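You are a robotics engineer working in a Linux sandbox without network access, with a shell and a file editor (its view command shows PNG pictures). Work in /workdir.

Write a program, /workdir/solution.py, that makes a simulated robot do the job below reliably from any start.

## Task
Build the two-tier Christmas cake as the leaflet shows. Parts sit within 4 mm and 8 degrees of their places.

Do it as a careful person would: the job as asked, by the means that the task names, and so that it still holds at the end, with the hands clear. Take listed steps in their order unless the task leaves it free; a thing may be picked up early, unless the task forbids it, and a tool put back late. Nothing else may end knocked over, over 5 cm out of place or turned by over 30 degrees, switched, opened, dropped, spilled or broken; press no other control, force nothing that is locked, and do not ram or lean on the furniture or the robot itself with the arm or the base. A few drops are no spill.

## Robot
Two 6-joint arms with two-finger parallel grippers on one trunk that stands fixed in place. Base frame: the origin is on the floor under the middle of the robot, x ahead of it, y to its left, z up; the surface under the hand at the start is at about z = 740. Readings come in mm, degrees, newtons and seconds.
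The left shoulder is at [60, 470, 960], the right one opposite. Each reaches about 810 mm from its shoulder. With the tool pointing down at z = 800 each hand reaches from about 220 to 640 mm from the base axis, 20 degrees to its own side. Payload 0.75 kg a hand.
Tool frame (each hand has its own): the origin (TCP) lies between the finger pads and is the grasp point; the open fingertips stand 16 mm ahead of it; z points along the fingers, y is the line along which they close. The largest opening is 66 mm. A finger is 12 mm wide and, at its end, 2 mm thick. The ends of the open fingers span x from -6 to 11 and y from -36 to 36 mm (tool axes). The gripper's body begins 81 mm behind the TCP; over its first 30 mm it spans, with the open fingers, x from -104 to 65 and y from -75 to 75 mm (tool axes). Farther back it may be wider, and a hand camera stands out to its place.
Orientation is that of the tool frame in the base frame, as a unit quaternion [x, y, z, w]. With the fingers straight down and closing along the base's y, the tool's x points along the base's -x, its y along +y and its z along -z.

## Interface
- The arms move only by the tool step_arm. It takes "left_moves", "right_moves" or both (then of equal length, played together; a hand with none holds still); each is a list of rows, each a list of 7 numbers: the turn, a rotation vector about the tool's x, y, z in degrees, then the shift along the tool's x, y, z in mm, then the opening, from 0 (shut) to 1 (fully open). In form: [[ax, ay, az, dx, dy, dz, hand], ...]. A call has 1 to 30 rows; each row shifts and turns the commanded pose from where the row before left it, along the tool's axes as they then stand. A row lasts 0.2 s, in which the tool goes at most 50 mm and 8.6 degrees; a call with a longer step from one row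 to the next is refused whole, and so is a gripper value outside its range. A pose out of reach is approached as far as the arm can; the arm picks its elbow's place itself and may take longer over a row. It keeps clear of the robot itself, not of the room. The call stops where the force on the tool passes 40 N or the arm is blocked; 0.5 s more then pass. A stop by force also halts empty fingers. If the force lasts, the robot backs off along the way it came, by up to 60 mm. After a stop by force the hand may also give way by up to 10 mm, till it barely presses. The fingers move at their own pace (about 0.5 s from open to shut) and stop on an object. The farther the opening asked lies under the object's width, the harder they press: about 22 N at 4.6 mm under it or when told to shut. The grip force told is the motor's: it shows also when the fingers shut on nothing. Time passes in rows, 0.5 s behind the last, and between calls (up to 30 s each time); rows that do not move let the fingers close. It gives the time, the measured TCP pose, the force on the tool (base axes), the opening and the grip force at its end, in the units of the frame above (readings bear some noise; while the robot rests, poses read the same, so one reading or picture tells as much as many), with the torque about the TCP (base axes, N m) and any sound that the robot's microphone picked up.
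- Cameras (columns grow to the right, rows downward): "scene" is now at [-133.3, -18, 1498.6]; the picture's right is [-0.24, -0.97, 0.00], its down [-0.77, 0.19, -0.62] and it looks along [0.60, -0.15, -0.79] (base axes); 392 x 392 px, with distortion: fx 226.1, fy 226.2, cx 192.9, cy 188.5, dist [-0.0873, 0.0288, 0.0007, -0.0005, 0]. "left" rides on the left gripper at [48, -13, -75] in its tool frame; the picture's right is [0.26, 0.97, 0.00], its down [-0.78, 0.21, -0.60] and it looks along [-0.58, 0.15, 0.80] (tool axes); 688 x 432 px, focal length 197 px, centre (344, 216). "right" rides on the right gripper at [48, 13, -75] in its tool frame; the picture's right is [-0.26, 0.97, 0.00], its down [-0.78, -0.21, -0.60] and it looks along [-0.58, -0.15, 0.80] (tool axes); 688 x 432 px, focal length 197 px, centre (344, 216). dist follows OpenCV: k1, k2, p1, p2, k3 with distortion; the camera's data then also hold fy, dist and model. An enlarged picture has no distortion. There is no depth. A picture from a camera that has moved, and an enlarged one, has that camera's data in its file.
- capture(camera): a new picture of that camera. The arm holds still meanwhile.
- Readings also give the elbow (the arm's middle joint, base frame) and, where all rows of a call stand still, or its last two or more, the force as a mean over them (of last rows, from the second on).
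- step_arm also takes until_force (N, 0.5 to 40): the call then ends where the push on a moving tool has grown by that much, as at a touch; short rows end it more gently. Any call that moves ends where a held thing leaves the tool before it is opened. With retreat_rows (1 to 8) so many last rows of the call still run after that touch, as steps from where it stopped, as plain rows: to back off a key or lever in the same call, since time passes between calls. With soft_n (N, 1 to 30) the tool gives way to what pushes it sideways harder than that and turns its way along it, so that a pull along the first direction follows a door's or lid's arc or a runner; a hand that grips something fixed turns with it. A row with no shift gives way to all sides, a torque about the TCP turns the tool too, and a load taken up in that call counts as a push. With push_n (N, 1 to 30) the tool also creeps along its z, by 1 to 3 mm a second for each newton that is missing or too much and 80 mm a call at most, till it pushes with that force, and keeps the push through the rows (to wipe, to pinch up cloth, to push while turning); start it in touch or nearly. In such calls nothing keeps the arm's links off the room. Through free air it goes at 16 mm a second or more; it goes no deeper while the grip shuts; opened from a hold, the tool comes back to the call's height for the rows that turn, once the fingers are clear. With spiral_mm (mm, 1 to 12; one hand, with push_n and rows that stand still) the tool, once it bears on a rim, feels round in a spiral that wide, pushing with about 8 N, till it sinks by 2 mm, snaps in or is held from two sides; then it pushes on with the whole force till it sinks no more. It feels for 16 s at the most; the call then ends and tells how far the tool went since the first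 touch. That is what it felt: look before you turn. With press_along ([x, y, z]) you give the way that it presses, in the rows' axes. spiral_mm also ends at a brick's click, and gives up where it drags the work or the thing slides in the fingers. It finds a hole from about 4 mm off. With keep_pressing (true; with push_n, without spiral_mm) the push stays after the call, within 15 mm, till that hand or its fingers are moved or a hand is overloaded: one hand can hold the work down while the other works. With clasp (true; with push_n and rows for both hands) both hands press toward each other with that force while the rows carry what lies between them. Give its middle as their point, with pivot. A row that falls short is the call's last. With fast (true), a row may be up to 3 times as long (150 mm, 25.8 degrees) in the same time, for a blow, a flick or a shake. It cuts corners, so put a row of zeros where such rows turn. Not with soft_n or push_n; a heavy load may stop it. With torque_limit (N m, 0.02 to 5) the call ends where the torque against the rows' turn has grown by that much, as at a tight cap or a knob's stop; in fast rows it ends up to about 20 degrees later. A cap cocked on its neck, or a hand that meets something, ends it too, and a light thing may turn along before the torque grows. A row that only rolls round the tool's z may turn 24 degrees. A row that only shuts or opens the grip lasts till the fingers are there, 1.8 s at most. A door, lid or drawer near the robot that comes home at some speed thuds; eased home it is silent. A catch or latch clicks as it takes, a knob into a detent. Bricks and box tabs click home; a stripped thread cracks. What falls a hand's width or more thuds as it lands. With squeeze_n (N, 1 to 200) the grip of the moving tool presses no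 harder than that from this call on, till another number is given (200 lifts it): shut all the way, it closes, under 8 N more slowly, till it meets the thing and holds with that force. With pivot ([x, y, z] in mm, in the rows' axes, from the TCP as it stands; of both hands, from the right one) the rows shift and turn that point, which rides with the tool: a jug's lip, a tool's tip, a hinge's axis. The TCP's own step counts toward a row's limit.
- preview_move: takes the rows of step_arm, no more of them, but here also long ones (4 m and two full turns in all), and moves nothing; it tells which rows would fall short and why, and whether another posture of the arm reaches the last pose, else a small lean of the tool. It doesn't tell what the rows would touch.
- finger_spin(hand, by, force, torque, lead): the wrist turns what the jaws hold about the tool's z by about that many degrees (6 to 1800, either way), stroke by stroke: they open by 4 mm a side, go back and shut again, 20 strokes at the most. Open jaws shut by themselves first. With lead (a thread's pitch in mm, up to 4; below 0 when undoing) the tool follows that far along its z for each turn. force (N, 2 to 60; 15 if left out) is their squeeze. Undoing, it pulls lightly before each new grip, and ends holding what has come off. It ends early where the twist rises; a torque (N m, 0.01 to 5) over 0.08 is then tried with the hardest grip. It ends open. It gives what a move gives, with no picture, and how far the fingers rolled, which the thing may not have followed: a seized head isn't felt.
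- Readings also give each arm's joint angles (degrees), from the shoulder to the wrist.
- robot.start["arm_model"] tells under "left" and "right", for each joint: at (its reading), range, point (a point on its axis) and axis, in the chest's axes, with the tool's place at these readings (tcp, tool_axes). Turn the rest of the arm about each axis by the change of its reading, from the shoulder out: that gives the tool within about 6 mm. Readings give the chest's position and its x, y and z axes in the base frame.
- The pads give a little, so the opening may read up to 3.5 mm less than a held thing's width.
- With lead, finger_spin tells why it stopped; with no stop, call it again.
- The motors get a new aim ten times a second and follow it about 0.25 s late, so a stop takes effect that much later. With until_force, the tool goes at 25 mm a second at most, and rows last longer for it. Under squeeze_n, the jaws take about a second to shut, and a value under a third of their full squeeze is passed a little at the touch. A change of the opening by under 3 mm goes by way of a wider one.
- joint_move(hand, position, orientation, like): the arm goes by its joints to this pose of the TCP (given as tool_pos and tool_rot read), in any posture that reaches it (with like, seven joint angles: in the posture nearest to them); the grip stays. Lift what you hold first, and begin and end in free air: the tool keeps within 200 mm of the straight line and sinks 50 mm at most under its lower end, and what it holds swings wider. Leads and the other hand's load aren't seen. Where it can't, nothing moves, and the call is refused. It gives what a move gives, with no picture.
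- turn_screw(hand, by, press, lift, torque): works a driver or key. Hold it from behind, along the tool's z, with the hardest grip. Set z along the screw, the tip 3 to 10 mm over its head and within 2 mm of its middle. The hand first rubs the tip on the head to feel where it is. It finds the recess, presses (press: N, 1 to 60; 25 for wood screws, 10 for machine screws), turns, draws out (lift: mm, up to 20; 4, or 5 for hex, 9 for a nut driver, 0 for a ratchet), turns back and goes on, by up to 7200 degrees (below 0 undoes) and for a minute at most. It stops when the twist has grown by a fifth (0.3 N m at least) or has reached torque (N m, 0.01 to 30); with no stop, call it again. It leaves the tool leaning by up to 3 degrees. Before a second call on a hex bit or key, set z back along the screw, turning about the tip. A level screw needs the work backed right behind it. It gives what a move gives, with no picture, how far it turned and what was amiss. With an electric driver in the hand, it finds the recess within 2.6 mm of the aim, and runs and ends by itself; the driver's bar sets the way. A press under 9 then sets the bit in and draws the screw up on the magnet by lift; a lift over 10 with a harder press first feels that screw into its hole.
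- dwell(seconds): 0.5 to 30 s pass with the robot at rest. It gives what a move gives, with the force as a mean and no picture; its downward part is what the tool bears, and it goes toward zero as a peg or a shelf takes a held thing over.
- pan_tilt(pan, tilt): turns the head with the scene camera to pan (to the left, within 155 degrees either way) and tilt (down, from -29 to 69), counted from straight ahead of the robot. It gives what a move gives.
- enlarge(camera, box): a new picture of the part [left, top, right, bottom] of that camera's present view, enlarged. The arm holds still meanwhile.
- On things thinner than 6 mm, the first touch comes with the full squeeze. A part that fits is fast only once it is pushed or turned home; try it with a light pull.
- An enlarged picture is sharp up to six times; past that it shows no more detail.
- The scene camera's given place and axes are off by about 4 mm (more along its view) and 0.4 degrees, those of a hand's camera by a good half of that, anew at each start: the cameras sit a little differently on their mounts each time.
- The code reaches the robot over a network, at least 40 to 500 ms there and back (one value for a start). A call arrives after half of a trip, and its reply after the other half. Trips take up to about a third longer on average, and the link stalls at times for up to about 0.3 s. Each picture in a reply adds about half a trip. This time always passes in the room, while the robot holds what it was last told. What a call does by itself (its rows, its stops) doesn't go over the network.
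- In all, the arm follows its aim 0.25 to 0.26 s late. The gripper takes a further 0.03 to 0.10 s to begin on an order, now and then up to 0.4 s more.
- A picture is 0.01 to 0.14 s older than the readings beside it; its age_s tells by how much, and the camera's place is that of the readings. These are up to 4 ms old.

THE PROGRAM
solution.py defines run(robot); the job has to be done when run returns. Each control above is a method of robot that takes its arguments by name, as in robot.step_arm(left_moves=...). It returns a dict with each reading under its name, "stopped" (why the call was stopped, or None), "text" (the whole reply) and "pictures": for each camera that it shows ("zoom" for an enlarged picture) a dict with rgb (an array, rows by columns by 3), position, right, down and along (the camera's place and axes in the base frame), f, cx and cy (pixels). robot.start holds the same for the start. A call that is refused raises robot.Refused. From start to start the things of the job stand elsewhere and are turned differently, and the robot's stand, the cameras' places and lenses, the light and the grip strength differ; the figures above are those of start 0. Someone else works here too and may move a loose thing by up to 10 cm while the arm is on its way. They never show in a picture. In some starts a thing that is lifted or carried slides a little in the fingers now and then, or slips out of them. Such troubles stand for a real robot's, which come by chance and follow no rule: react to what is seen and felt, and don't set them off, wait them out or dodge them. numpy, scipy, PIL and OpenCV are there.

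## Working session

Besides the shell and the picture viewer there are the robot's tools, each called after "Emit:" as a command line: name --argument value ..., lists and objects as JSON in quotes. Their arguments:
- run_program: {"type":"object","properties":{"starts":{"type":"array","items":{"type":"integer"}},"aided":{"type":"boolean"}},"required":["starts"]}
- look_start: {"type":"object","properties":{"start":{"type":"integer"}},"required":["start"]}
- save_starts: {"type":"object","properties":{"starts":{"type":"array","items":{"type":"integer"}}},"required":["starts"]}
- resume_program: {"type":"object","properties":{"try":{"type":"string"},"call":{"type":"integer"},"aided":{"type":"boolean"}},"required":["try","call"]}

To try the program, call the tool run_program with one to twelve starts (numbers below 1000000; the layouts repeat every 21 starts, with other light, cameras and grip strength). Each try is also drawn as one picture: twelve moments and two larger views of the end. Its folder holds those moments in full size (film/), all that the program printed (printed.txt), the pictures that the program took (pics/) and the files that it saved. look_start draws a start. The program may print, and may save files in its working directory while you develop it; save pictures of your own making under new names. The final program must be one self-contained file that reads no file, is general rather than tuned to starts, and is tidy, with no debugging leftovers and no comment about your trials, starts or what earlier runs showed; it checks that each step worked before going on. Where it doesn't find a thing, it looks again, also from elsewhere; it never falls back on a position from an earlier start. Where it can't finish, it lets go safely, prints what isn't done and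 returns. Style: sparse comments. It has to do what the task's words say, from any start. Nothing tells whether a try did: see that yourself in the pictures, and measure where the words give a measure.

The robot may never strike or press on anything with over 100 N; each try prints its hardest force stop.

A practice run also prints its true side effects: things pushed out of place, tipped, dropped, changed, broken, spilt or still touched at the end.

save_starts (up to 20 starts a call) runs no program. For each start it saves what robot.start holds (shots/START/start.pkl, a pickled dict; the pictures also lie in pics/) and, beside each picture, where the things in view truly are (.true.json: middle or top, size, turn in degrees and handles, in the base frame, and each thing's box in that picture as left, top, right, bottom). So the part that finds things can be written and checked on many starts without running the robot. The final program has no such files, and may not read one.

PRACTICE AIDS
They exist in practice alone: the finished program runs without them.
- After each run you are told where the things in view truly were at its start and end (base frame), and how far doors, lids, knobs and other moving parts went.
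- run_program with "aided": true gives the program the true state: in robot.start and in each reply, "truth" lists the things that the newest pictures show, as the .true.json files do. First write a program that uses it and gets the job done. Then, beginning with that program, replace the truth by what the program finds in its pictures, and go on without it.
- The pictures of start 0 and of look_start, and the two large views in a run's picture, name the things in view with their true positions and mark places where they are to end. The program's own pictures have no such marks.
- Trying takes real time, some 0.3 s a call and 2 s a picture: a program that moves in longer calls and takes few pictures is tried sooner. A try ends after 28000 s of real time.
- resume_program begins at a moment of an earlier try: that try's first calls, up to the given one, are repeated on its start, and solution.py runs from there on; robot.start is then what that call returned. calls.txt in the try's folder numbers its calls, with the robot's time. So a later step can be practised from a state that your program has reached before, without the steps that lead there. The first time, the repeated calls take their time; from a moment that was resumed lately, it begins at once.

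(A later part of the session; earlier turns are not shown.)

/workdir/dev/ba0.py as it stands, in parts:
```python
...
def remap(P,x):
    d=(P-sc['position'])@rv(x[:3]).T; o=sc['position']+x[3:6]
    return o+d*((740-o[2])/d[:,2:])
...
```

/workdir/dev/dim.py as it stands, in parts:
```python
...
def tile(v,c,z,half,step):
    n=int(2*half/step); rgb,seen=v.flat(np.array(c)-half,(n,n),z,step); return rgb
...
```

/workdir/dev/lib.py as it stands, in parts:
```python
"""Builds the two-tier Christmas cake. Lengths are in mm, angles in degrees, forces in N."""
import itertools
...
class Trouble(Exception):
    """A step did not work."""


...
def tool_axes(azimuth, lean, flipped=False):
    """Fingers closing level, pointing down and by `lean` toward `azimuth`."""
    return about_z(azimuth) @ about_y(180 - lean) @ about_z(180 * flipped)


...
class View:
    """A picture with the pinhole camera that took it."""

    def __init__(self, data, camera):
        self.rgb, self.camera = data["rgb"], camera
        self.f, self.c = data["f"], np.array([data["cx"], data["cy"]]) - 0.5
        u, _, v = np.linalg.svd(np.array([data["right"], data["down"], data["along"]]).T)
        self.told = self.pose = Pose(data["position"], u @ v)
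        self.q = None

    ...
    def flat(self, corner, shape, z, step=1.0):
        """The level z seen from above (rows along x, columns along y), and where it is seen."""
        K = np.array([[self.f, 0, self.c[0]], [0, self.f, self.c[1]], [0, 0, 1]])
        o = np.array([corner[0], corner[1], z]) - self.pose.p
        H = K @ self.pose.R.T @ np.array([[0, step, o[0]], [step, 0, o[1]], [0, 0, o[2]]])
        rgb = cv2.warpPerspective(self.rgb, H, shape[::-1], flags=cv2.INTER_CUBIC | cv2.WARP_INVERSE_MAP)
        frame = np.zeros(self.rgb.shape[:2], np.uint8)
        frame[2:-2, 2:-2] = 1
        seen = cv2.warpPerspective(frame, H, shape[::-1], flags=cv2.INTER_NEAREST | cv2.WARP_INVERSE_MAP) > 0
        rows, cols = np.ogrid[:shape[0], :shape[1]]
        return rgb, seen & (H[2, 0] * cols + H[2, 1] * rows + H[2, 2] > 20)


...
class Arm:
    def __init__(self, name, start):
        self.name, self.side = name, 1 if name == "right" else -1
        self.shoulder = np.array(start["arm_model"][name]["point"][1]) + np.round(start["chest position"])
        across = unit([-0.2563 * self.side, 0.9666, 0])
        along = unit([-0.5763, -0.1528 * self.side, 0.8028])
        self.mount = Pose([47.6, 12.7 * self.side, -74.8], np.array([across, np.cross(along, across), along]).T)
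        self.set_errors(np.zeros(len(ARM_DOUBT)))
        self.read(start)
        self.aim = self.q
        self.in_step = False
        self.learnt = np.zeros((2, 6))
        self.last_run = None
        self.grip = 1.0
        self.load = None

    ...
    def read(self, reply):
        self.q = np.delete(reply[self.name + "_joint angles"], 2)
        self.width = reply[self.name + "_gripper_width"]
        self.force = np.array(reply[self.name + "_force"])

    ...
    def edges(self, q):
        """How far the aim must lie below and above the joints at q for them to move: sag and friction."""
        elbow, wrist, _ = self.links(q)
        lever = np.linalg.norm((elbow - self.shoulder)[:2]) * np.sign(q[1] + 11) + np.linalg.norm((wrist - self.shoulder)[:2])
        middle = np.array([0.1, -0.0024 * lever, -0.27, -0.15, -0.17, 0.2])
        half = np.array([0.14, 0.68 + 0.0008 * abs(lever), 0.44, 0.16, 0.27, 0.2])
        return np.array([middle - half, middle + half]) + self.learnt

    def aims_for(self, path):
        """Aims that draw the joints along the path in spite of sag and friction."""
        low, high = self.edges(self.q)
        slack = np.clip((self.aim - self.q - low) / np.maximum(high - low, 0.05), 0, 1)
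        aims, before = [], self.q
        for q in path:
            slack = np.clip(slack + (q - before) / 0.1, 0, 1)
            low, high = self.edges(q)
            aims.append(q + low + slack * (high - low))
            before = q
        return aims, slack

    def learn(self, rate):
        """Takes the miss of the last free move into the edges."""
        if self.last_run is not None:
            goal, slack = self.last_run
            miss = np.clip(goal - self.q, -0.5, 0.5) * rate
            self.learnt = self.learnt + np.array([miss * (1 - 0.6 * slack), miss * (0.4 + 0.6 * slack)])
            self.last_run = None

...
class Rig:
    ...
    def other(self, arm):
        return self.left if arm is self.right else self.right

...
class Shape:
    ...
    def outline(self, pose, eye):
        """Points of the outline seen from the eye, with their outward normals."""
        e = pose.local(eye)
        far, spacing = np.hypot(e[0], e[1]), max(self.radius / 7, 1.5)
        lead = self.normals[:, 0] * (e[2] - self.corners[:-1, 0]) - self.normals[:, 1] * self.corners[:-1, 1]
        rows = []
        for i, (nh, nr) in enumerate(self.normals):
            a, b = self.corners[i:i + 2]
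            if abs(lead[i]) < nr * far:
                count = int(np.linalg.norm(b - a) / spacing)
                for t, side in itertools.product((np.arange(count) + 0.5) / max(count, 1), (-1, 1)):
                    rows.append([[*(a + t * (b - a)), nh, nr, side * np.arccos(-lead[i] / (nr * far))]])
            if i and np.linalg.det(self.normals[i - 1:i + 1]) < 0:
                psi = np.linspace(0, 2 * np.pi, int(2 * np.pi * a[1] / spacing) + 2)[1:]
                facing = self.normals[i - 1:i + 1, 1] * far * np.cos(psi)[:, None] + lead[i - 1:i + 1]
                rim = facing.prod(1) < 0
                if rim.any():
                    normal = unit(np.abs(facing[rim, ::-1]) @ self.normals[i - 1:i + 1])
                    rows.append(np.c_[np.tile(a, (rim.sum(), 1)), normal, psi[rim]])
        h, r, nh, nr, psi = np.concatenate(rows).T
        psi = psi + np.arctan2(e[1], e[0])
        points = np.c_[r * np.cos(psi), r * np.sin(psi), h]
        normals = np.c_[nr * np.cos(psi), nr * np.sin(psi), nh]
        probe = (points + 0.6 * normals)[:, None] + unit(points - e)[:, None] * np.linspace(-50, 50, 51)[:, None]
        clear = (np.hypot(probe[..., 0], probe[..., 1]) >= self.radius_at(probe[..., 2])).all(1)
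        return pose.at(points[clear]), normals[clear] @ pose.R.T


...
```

View /workdir/pics/a.png

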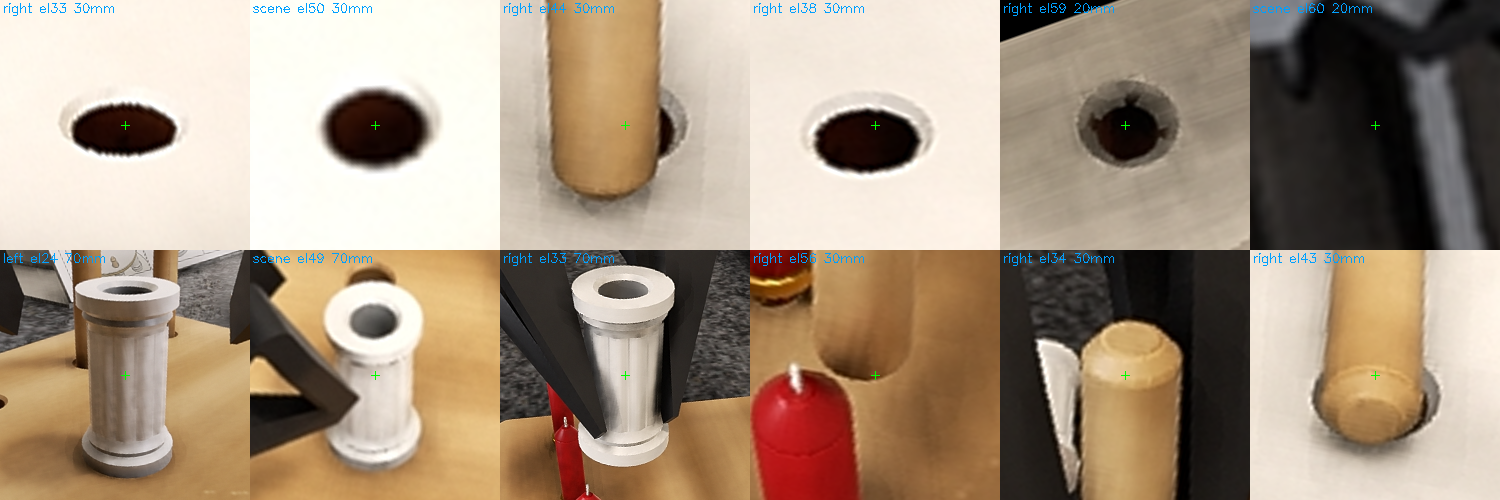

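```bash
cd /workdir && cat > src/a_core.py <<'E'
"""Builds the two-tier Christmas cake. Lengths are in mm, angles in degrees, forces in N."""
import functools
import itertools
from collections import namedtuple

import cv2
import numpy as np
from scipy import ndimage
from scipy.optimize import least_squares
from scipy.spatial import cKDTree
from scipy.spatial.transform import Rotation

COUNTER = 740.0
UP = np.array([0.0, 0.0, 1.0])


class Trouble(Exception):
    """A step did not work."""


def unit(v):
    v = np.asarray(v, float)
    return v / (np.linalg.norm(v, axis=-1, keepdims=True) + 1e-12)


def size_of(v):
    return np.linalg.norm(v, axis=-1)


def ramp(x, zero, one):
    return np.clip((x - zero) / (one - zero), 0, 1)


def turn(v):
    return cv2.Rodrigues(np.radians(np.asarray(v, float)))[0]


def turn_of(R):
    return Rotation.from_matrix(R).as_rotvec(degrees=True)


def about_z(a):
    c, s = np.cos(np.radians(a)), np.sin(np.radians(a))
    return np.array([[c, -s, 0], [s, c, 0], [0, 0, 1]])


def about_y(a):
    c, s = np.cos(np.radians(a)), np.sin(np.radians(a))
    return np.array([[c, 0, s], [0, 1, 0], [-s, 0, c]])


def heading(v):
    return np.degrees(np.arctan2(v[1], v[0]))


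def angle_between(a, b):
    return np.degrees(np.arccos(np.clip(unit(a) @ unit(b), -1, 1)))


def turn_onto(a, b):
    return turn(unit(np.cross(a, b)) * angle_between(a, b))


def tool_axes(azimuth, lean):
    """Fingers closing level, pointing down and by `lean` toward `azimuth`."""
    return about_z(azimuth) @ about_y(180 - lean)


class Pose:
    def __init__(self, p, R=None):
        self.p = np.array(p, float)
        self.R = np.eye(3) if R is None else np.array(R, float)

    def __mul__(self, other):
        return Pose(self.p + self.R @ other.p, self.R @ other.R)

    def inv(self):
        return Pose(-self.R.T @ self.p, self.R.T)

    def at(self, points):
        return np.asarray(points, float) @ self.R.T + self.p

    def local(self, points):
        return (np.asarray(points, float) - self.p) @ self.R

    def shifted(self, by):
        return Pose(self.p + by, self.R)

    def spun(self, angle):
        return Pose(self.p, self.R @ about_z(angle))

    def turned(self, R, pivot):
        return Pose(pivot + R @ (self.p - pivot), R @ self.R)

    def toward(self, other, t):
        return Pose(self.p + t * (other.p - self.p), turn(t * turn_of(other.R @ self.R.T)) @ self.R)

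    @property
    def axis(self):
        return self.R[:, 2]


def sample(image, pixels):
    flat = np.clip(pixels.reshape(-1, 2), -5, 5000).astype(np.float32)
    padded = np.resize(flat, (len(flat) // 1024 + 1, 1024, 2))
    values = cv2.remap(image, padded, None, cv2.INTER_LINEAR)
    return values.reshape(-1, *image.shape[2:])[:len(flat)].reshape(*pixels.shape[:-1], *image.shape[2:])


class View:
    """A picture with the pinhole camera that took it."""

    def __init__(self, data, camera):
        self.rgb, self.camera = data["rgb"], camera
        self.f, self.c = data["f"], np.array([data["cx"], data["cy"]]) - 0.5
        u, _, v = np.linalg.svd(np.array([data["right"], data["down"], data["along"]]).T)
        self.told = self.pose = Pose(data["position"], u @ v)
        self.open = np.pad(np.ones(np.array(self.rgb.shape[:2]) - 4, np.uint8), 2)
        self.q = None

    def project(self, points, pose=None):
        p = (pose or self.pose).local(points)
        return p[..., :2] / np.maximum(p[..., 2:], 1e-3) * self.f + self.c

    def on_level(self, pixels, z):
        d = (np.asarray(pixels, float) - self.c) / self.f
        d = np.concatenate([d, np.ones_like(d[..., :1])], -1) @ self.pose.R.T
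        return self.pose.p + d * (z - self.pose.p[2]) / d[..., 2:]

    def shows(self, points):
        return sample(self.open, self.project(points)) > 0

    def cover(self, pieces):
        """Marks what these convex pieces of the robot hide."""
        for points in pieces:
            points = points[self.pose.local(points)[:, 2] > 8]
            if len(points) > 2:
                cv2.fillConvexPoly(self.open, cv2.convexHull(self.project(points).round().astype(np.int32)), 0)

    def flat(self, corner, shape, z, step=1.0):
        """The level z seen from above (rows along x, columns along y), and where it is seen."""
        K = np.array([[self.f, 0, self.c[0]], [0, self.f, self.c[1]], [0, 0, 1]])
        o = np.array([corner[0], corner[1], z]) - self.pose.p
        H = K @ self.pose.R.T @ np.array([[0, step, o[0]], [step, 0, o[1]], [0, 0, o[2]]])
        rgb = cv2.warpPerspective(self.rgb, H, shape[::-1], flags=cv2.INTER_CUBIC | cv2.WARP_INVERSE_MAP)
        seen = cv2.warpPerspective(self.open, H, shape[::-1], flags=cv2.INTER_NEAREST | cv2.WARP_INVERSE_MAP) > 0
        rows, cols = np.ogrid[:shape[0], :shape[1]]
        return rgb, seen & (H[2, 0] * cols + H[2, 1] * rows + H[2, 2] > 20)

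    @functools.cached_property
    def soft(self):
        return cv2.GaussianBlur(self.rgb.astype(np.float32), (0, 0), 0.6)


def tint(rgb, name, bright):
    """How much pixels have the named colour, from 0 to 1; `bright` is the level of white."""
    r, g, b = np.moveaxis(rgb, -1, 0)
    high, low = np.maximum(np.maximum(r, g), b), np.minimum(np.minimum(r, g), b)
    if name == "green":
        return ramp((g - np.maximum(r, b)) / (g + 12), 0.04, 0.2)
    if name == "red":
        return ramp((r - np.maximum(g, b)) / (r + 15), 0.33, 0.55)
    if name == "wood":
        orange = (r - g) / (r + 15)
        return ramp((r - b) / (r + 15), 0.16, 0.32) * ramp(orange, 0.48, 0.36) * ramp(orange, -0.08, -0.02)
    white = ramp((high - low) / (high + 15), 0.32, 0.18) * ramp(low / bright, 0.3, 0.55)
    return {"white": white, "hole": 1 - white, "any": np.full_like(white, 0.7)}[name]


# ---------------------------------------------------------------- arms

UPPER_ARM, ELBOW_OFFSET, FOREARM, HAND = 300.0, 60.0, 300.0, 199.5
OPENING = 66.0
JOINT_LOW = np.array([-170, -100, 17, -168, 3, -172.0])
JOINT_HIGH = np.array([170, 70.6, 170, 168, 123, 172.0])
# Joint offsets, base shift, base tilt, camera shift, camera turn: how far each may be off.
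ARM_DOUBT = np.array([1, 1, 1, 3, 3, 3, 3, 3, 2, 0.3, 0.3, 2.5, 2.5, 2.5, 0.25, 0.25, 0.25])


def hull_points(sections, spacing):
    """Points on a solid given by its cross sections (z, x from, x to, y from, y to)."""
    sections, points = np.array(sections, float), []
    for a, b in zip(sections, sections[1:]):
        count = int((a[0] - b[0]) / spacing(a[0])) + 1
        for z, x0, x1, y0, y1 in np.linspace(a, b, count + 1)[:count + int(b[0] == sections[-1, 0])]:
            xs, ys = (np.linspace(u, v, int((v - u) / spacing(z)) + 2) for u, v in ((x0, x1), (y0, y1)))
            points += [(x, y, z) for x in xs for y in ys if z == sections[0, 0] or x in (x0, x1) or y in (y0, y1)]
    return np.array(points)


FINGER = hull_points([(15.5, -1, 9, 0, 2), (0, -7, 13.5, 1.5, 9), (-20, -15, 19.5, 3.5, 17), (-42, -23.5, 26.5, 5.5, 26.5),
                      (-55, -27, 28, 6.5, 27), (-78, -20, 20, 7, 27)], lambda z: 7 - z / 6)
RAIL = hull_points([(-72, -11, 11, -75, 75), (-81, -21, 21, -75, 75), (-98, -31, 31, -75, 75), (-105, -31, 25, -75, 75)], lambda z: 19)
CAMERA = hull_points([(-69, 42, 58, 2, 24), (-80, 36, 62, 2, 24), (-90, 42, 58, 2, 24)], lambda z: 14)
CAMERA_BOX = hull_points([(-95.5, -103, -99, -21, 21), (-114, -111, -60, -21, 21), (-135, -78, -35, -21, 21)], lambda z: 18)
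WRIST = hull_points([(-105, -40, 25, -28, 28), (-170, -36, 26, -30, 30), (-235, -36, 36, -38, 38)], lambda z: 26)


class Arm:
    def __init__(self, name, start):
        self.name, self.side = name, 1 if name == "right" else -1
        self.shoulder = np.array(start["arm_model"][name]["point"][1]) + np.round(start["chest position"])
        across = unit([-0.2563 * self.side, 0.9666, 0])
        along = unit([-0.5763, -0.1528 * self.side, 0.8028])
        self.mount = Pose([47.6, 12.7 * self.side, -74.8], np.array([across, np.cross(along, across), along]).T)
        self.set_errors(np.zeros(len(ARM_DOUBT)))
        self.read(start)
        self.aim, self.in_step = self.q, False
        self.learnt, self.last_run = np.zeros((2, 6)), None
        self.grip = 1.0
        self.load = self.grasp = None

    def set_errors(self, e):
        self.errors = e
        self.base = Pose(e[6:9]) * Pose([0, 0, 0]).turned(turn([e[9], e[10], 0]), self.shoulder)
        self.eye = Pose(self.mount.p + e[11:14], turn(e[14:17]) @ self.mount.R)

    def read(self, reply):
        self.q = np.delete(reply[self.name + "_joint angles"], 2) + [0.04, -0.18, 0.2, -0.1, 0, 0.1]
        self.width = reply[self.name + "_gripper_width"]
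        self.force = np.array(reply[self.name + "_force"])

    def links(self, q):
        R = about_z(self.side * q[0]) @ about_y(q[1])
        elbow = self.shoulder + R @ [ELBOW_OFFSET, 0, UPPER_ARM]
        R = R @ about_y(q[2])
        wrist = elbow + R[:, 2] * FOREARM
        R = R @ about_z(self.side * q[3]) @ about_y(q[4]) @ about_z(self.side * q[5])
        return elbow, wrist, Pose(wrist + R[:, 2] * HAND, R)

    def forward(self, q):
        return self.links(q)[2]

    def inverse(self, p, R):
        """Joint angles for one tool pose or many, not a number where they are too far."""
        x, y, z = np.moveaxis(p - R[..., 2] * HAND - self.shoulder, -1, 0)
        upper, crank = np.hypot(UPPER_ARM, ELBOW_OFFSET), np.arctan2(ELBOW_OFFSET, UPPER_ARM)
        bend = (x * x + y * y + z * z - upper ** 2 - FOREARM ** 2) / (2 * upper * FOREARM)
        bend = np.arccos(np.where(np.abs(bend) <= 1, bend, np.nan))
        lift = np.arctan2(np.hypot(x, y), z) - np.arctan2(FOREARM * np.sin(bend), upper + FOREARM * np.cos(bend))
        a, b = np.arctan2(y, x), (lift + bend)[..., None]
        outward = np.cos(a)[..., None] * R[..., 0, :] + np.sin(a)[..., None] * R[..., 1, :]
        across = np.cos(a) * R[..., 1, 2] - np.sin(a) * R[..., 0, 2]
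        under, along = np.cos(b) * outward - np.sin(b) * R[..., 2, :], np.sin(b) * outward + np.cos(b) * R[..., 2, :]
        return np.degrees(np.stack([self.side * a, lift - crank, bend + crank, self.side * np.arctan2(across, under[..., 2]),
                                    np.arccos(np.clip(along[..., 2], -1, 1)),
                                    self.side * np.arctan2(along[..., 1], -along[..., 0])], -1))

    def true_pose(self, q):
        return self.base * self.forward(q + self.errors[:6])

    @property
    def pose(self):
        return self.true_pose(self.q)

    def readings(self, p, R):
        """The joint readings at which the tool truly has these poses."""
        return self.inverse(self.base.local(p), self.base.R.T @ R) - self.errors[:6]

    def joints_for(self, pose):
        q = self.readings(pose.p, pose.R)
        return q if np.all(q > JOINT_LOW) and np.all(q < JOINT_HIGH) else None

    def hand_pieces(self, width):
        finger = FINGER + [0, width / 2, 0]
        return [finger, finger * [1, -1, 1], RAIL, CAMERA * [1, self.side, 1], CAMERA_BOX, WRIST]

    def hand(self, width):
        return np.concatenate(self.hand_pieces(width))

    def pieces(self, q):
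        """Points on the fingers, the rest of the hand and the forearm."""
        elbow, wrist, _ = self.links(q)
        pose, square = self.true_pose(q), np.concatenate([np.eye(3), -np.eye(3)]) * 42
        forearm = (np.linspace(wrist, elbow, 8)[:, None] + square).reshape(-1, 3)
        return [pose.at(piece) for piece in self.hand_pieces(self.width)] + [forearm]

    def body(self, q):
        load = [(self.true_pose(q) * self.grasp).at(self.load.shape.skin)] if self.load else []
        return np.concatenate(self.pieces(q) + load)

    def edges(self, q):
        """How far the aim must lie below and above the joints at q for them to move: sag and friction."""
        elbow, wrist, _ = self.links(q)
        lever = size_of((elbow - self.shoulder)[:2]) * np.sign(q[1] + 11) + size_of((wrist - self.shoulder)[:2])
        middle = np.array([0.1, -0.0024 * lever, -0.27, -0.15, -0.17, 0.2])
        half = np.array([0.14, 0.68 + 0.0008 * abs(lever), 0.44, 0.16, 0.27, 0.2])
        return np.array([middle - half, middle + half]) + self.learnt

    def aims_for(self, path):
        """Aims that draw the joints along the path in spite of sag and friction."""
        low, high = self.edges(self.q)
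        slack = np.clip((self.aim - self.q - low) / np.maximum(high - low, 0.05), 0, 1)
        aims, before = [], self.q
        for q in path:
            slack = np.clip(slack + (q - before) / 0.1, 0, 1)
            low, high = self.edges(q)
            aims.append(q + low + slack * (high - low))
            before = q
        return aims, slack

    def learn(self, rate):
        """Takes the miss of the last free move into the edges."""
        if self.last_run is not None:
            goal, slack = self.last_run
            miss = np.clip(goal - self.q, -0.5, 0.5) * rate
            self.learnt = np.clip(self.learnt + [miss * (1 - 0.6 * slack), miss * (0.4 + 0.6 * slack)], -1.2, 1.2)
            self.last_run = None

    def rows_through(self, aims):
        rows, before = [], self.forward(self.aim)
        for aim in aims:
            pose = self.forward(aim)
            step = before.inv() * pose
            rows.append([*map(float, turn_of(step.R)), *map(float, step.p), float(self.grip)])
            before, self.aim = pose, aim
        return rows
E
cat > src/d_shapes.py <<'E'


# ---------------------------------------------------------------- round shapes and their outlines in pictures

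FAR = 30.0


class Shape:
    """A body of revolution. The profile lists (height, radius) from the foot up; marks are shapes on it."""

    def __init__(self, name, colour, profile, marks=()):
        self.name, self.colour, self.marks = name, colour, marks
        self.profile = np.array(profile, float)
        self.length, self.radius = self.profile.max(0)
        self.corners = np.array([(profile[0][0], 0), *profile, (profile[-1][0], 0)], float)
        run = np.diff(self.corners, axis=0)
        self.normals = unit(np.c_[-run[:, 1], run[:, 0]])
        solid = np.zeros((int(2 * self.length + 4 * FAR) + 8, int(2 * self.radius + 2 * FAR) + 8), np.uint8)
        cv2.fillPoly(solid, [np.round(2 * (self.corners + [FAR, 0]))[:, ::-1].astype(np.int32)], 1)
        self.depths = (ndimage.distance_transform_edt(1 - solid) - np.maximum(ndimage.distance_transform_edt(solid) - 1, 0)) / 2
        self.skin = np.array([[r * np.cos(a), r * np.sin(a), h]
                              for p, o in zip(self.corners, self.corners[1:])
                              for h, r in np.linspace(p, o, int(size_of(o - p) / 14) + 2)[1:]
                              for a in np.linspace(0, 2 * np.pi, int(r / 2) + 2)[1:]])

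    def radius_at(self, h):
        return np.interp(h, *self.profile.T, left=0, right=0)

    def distance(self, local):
        rows = np.clip(2 * (local[..., 2] + FAR) + 0.5, 0, self.depths.shape[0] - 1).astype(int)
        cols = np.minimum(2 * np.hypot(local[..., 0], local[..., 1]) + 0.5, self.depths.shape[1] - 1).astype(int)
        return self.depths[rows, cols]

    def outline(self, pose, eye):
        """Points of the outline seen from the eye, with their outward normals."""
        e = pose.local(eye)
        far, spacing = np.hypot(e[0], e[1]), np.clip(self.radius / 5, 1.2, 6)
        lead = self.normals[:, 0] * (e[2] - self.corners[:-1, 0]) - self.normals[:, 1] * self.corners[:-1, 1]
        rows = []
        for i, (nh, nr) in enumerate(self.normals):
            a, b = self.corners[i:i + 2]
            if abs(lead[i]) < nr * far:
                count = round(size_of(b - a) / max(spacing, 2))
                for t, side in itertools.product((np.arange(count) + 0.5) / max(count, 1), (-1, 1)):
                    rows.append([[*(a + t * (b - a)), nh, nr, side * np.arccos(-lead[i] / (nr * far))]])
            if i and np.linalg.det(self.normals[i - 1:i + 1]) < 0:
                psi = np.linspace(0, 2 * np.pi, int(2 * np.pi * a[1] / spacing) + 4)[1:]
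                facing = self.normals[i - 1:i + 1, 1] * far * np.cos(psi)[:, None] + lead[i - 1:i + 1]
                rim = facing.prod(1) < 0
                normal = unit(np.abs(facing[rim, ::-1]) @ self.normals[i - 1:i + 1])
                rows.append(np.c_[np.tile(a, (rim.sum(), 1)), normal, psi[rim]])
        h, r, nh, nr, psi = np.concatenate(rows).T
        psi = psi + np.arctan2(e[1], e[0])
        points = np.c_[r * np.cos(psi), r * np.sin(psi), h]
        normals = np.c_[nr * np.cos(psi), nr * np.sin(psi), nh]
        probe = (points + 0.8 * normals)[:, None] + unit(points - e)[:, None] * np.linspace(-50, 50, 51)[:, None]
        clear = (np.hypot(probe[..., 0], probe[..., 1]) >= self.radius_at(probe[..., 2])).all(1)
        return pose.at(points[clear]), normals[clear] @ pose.R.T


def edge_lines(view, colour, points, normals, reach):
    """Along each normal: the offsets, how much each looks like the rim of a thing of that colour, the contrast."""
    window = max(1.5 * np.median(view.pose.local(points)[:, 2]) / view.f, min(reach / 6, 2), 0.45)
    step = window / 3
    count = int(max(reach, window) / step) + 1
    pixels = view.project(points[:, None] + normals[:, None] * ((np.arange(-count - 3, count + 3) + 0.5) * step)[:, None])
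    rgb = sample(view.soft, pixels)
    rgb = (rgb[:, :-2] + rgb[:, 1:-1] + rgb[:, 2:]) / 3
    inner, outer = rgb[:, :-3], rgb[:, 3:]
    contrast = size_of(inner - outer)
    share = tint(rgb, colour, view.bright)
    within = np.pad(share, ((0, 0), (1, 0)), "edge")[:, :-4]
    beyond = np.pad(share, ((0, 0), (0, 1)), "edge")[:, 4:]
    likeness = ramp(contrast / (25 + 0.35 * size_of(rgb).mean(1, keepdims=True)), 0.06, 0.4) * (0.3 + 0.7 * within) * (1 - 0.5 * beyond)
    valid = sample(view.open, pixels)
    likeness *= (contrast >= ndimage.maximum_filter1d(contrast, 3)) & (ndimage.minimum_filter1d(valid, 7)[:, 2:-3] > 0)
    return np.arange(-count, count + 1) * step, likeness, contrast


def fit_pose(shape, pose, views, doubt, axes=np.eye(3), pivot=None, hidden=None):
    """Moves the pose till the outline lies on the pictures' edges. The doubt (three shifts, three turns along
    the axes) tells how far it may be off. Gives the pose and, for each view, the share of the outline that is met."""
    pivot = pose.at([0, 0, shape.length / 2]) if pivot is None else pivot
    doubt = np.array(doubt, float)
    prior = np.diag(1 / np.concatenate([doubt, np.full(len(views), 0.25)]) ** 2)
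    wide = np.clip(2.2 * np.hypot(doubt[:3].max(), np.radians(doubt[3:].max()) * max(shape.length, shape.radius) * 0.7), 3, 25)
    x, now, chance = np.zeros(6 + len(views)), pose, np.random.default_rng(0)
    for reach, spread in ((wide, 1), (wide / 2 + 1, 0.4), (3, 0), (2, 0), (1.5, 0)):
        lines, met, seen, whole = [], *np.zeros((3, len(views)))
        for (i, view), (piece, place) in itertools.product(enumerate(views), [(shape, Pose([0, 0, 0])), *shape.marks]):
            points, normals = piece.outline(now * place, view.pose.p)
            shown = view.shows(points) & ~(hidden(points + normals, view.pose.p) if hidden else np.False_)
            seen[i], whole[i] = seen[i] + shown.sum(), whole[i] + len(points)
            if shown.any():
                points, normals = points[shown], normals[shown]
                slope = np.zeros((len(points), len(x)))
                slope[:, :3], slope[:, 6 + i] = normals @ axes, 1
                slope[:, 3:6] = np.radians(np.cross(points - pivot - axes @ x[:3], normals)) @ axes
                pixel = view.pose.local(points)[:, 2] / view.f
                lines.append((i, slope, pixel, *edge_lines(view, piece.colour, points, normals, reach)))
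        if not lines:
            break
        if spread:
            trials = np.vstack([np.zeros(6), chance.normal(size=(2500, 6)) * doubt * spread])
            score = -0.6 * (((trials + x[:6]) / doubt) ** 2).sum(1)
            for _, slope, _, offsets, likeness, _ in lines:
                step = offsets[1] - offsets[0]
                near = np.pad(likeness, ((0, 0), (1, 1)))
                near = sum(ndimage.maximum_filter1d(near, 2 * int(k / step + 0.5) + 1) for k in (0.7, 0.8 + reach / 12)) / 2
                near[:, [0, -1]] = 0
                index = np.clip((trials @ slope[:, :6].T - offsets[0]) / step + 1.5, 0, len(offsets) + 1).astype(int)
                score += near[np.arange(len(near)), index].sum(1)
            x[:6] += trials[np.argmax(score)]
        else:
            found = []
            for i, slope, pixel, offsets, likeness, contrast in lines:
                best = np.argmax((likeness * (1 - 0.5 * (offsets / offsets[-1]) ** 2))[:, 1:-1], 1) + 1
                before, peak, after = (contrast[np.arange(len(best)), best + k] for k in (-1, 0, 1))
                shift = np.clip((after - before) / np.maximum(4 * peak - 2 * before - 2 * after, 1e-3), -0.5, 0.5)
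                offset, clear = offsets[best] + shift * (offsets[1] - offsets[0]), likeness[np.arange(len(best)), best]
                met[i] += (ramp(clear, 0.08, 0.45) * (np.abs(offset - x[6 + i]) < np.hypot(0.7 * pixel, 0.9))).sum()
                found.append((slope, offset + slope[:, :6] @ x[:6], clear, np.hypot(0.5 * pixel, 0.3)))
            slope, aim, clear, noise = (np.concatenate(column) for column in zip(*found))
            for scale in (reach, reach / 2, reach / 3, reach / 3):
                weight = clear / (1 + ((aim - slope @ x) / np.hypot(scale, noise)) ** 2) ** 2 / (3 * noise) ** 2
                x = np.linalg.solve(slope.T * weight @ slope + prior, slope.T * weight @ aim)
        now = pose.turned(turn(axes @ x[3:6]), pivot).shifted(axes @ x[:3])
    return now, np.where(seen > np.maximum(0.12 * whole, 6), met / np.maximum(seen, 1), np.nan)


def agreement(met):
    met = met[np.isfinite(met)]
    return met.mean() if len(met) else 0.0


def square(radius, z):
    return [Pose(about_z(a) @ [radius, 0, z]) for a in (0, 90, 180, 270)]


DOWEL_HOLE = Shape("hole", "hole", [(-0.9, 6.2), (-0.7, 6.2)])
PLATE_HOLE = Shape("hole", "hole", [(-0.5, 7.1), (-0.3, 7.1)])
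CANDLE_HOLE = Shape("hole", "hole", [(-1.2, 2.4), (-1.0, 2.4)])
DOWEL = Shape("dowel", "wood", [(0, 3.5), (2.5, 6), (125.5, 6), (128, 3.5)])
PILLAR = Shape("pillar", "white", [(0, 13.5), (4, 13.5), (4.1, 12), (7, 12), (7.1, 10.8),
                                   (42.9, 10.8), (43, 12), (45.9, 12), (46, 13.5), (50, 13.5)])
FIR = Shape("fir", "green", [(0, 11.5), (11, 11.5), (44, 0.6)])
CANDLE = Shape("candle", "red", [(0, 0.8), (3, 2), (15, 2), (15.1, 7.5), (17.5, 7.5), (17.6, 5.5),
                                 (56, 5.5), (60, 4), (62, 0.8), (67, 0.6)])
PLATE = Shape("tier plate", "white", [(0, 76), (4, 76), (4.1, 8), (21, 8), (24, 5)], [(PLATE_HOLE, p) for p in square(58, 4)])
SMALL_CAKE = Shape("small cake", "any", [(0, 40.5), (47, 41), (50, 38.5)], [(CANDLE_HOLE, p) for p in square(26, 50)])
LARGE_CAKE = Shape("large cake", "any", [(0, 105), (6, 105), (6.1, 92), (73, 93), (76, 90)], [(DOWEL_HOLE, p) for p in square(58, 76)])
E
python3 - <<'E'
s=open('/workdir/src/a_core.py').read()
s=s.replace('''        return cv2.GaussianBlur(self.rgb.astype(np.float32), (0, 0), 0.6)
''','''        return cv2.GaussianBlur(self.rgb.astype(np.float32), (0, 0), 0.6)

    @functools.cached_property
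    def bright(self):
        return max(np.percentile(self.rgb[::3, ::3].min(2), 99.5), 130.0)
''')
open('/workdir/src/a_core.py','w').write(s)
E
```

```text
(no output)
```

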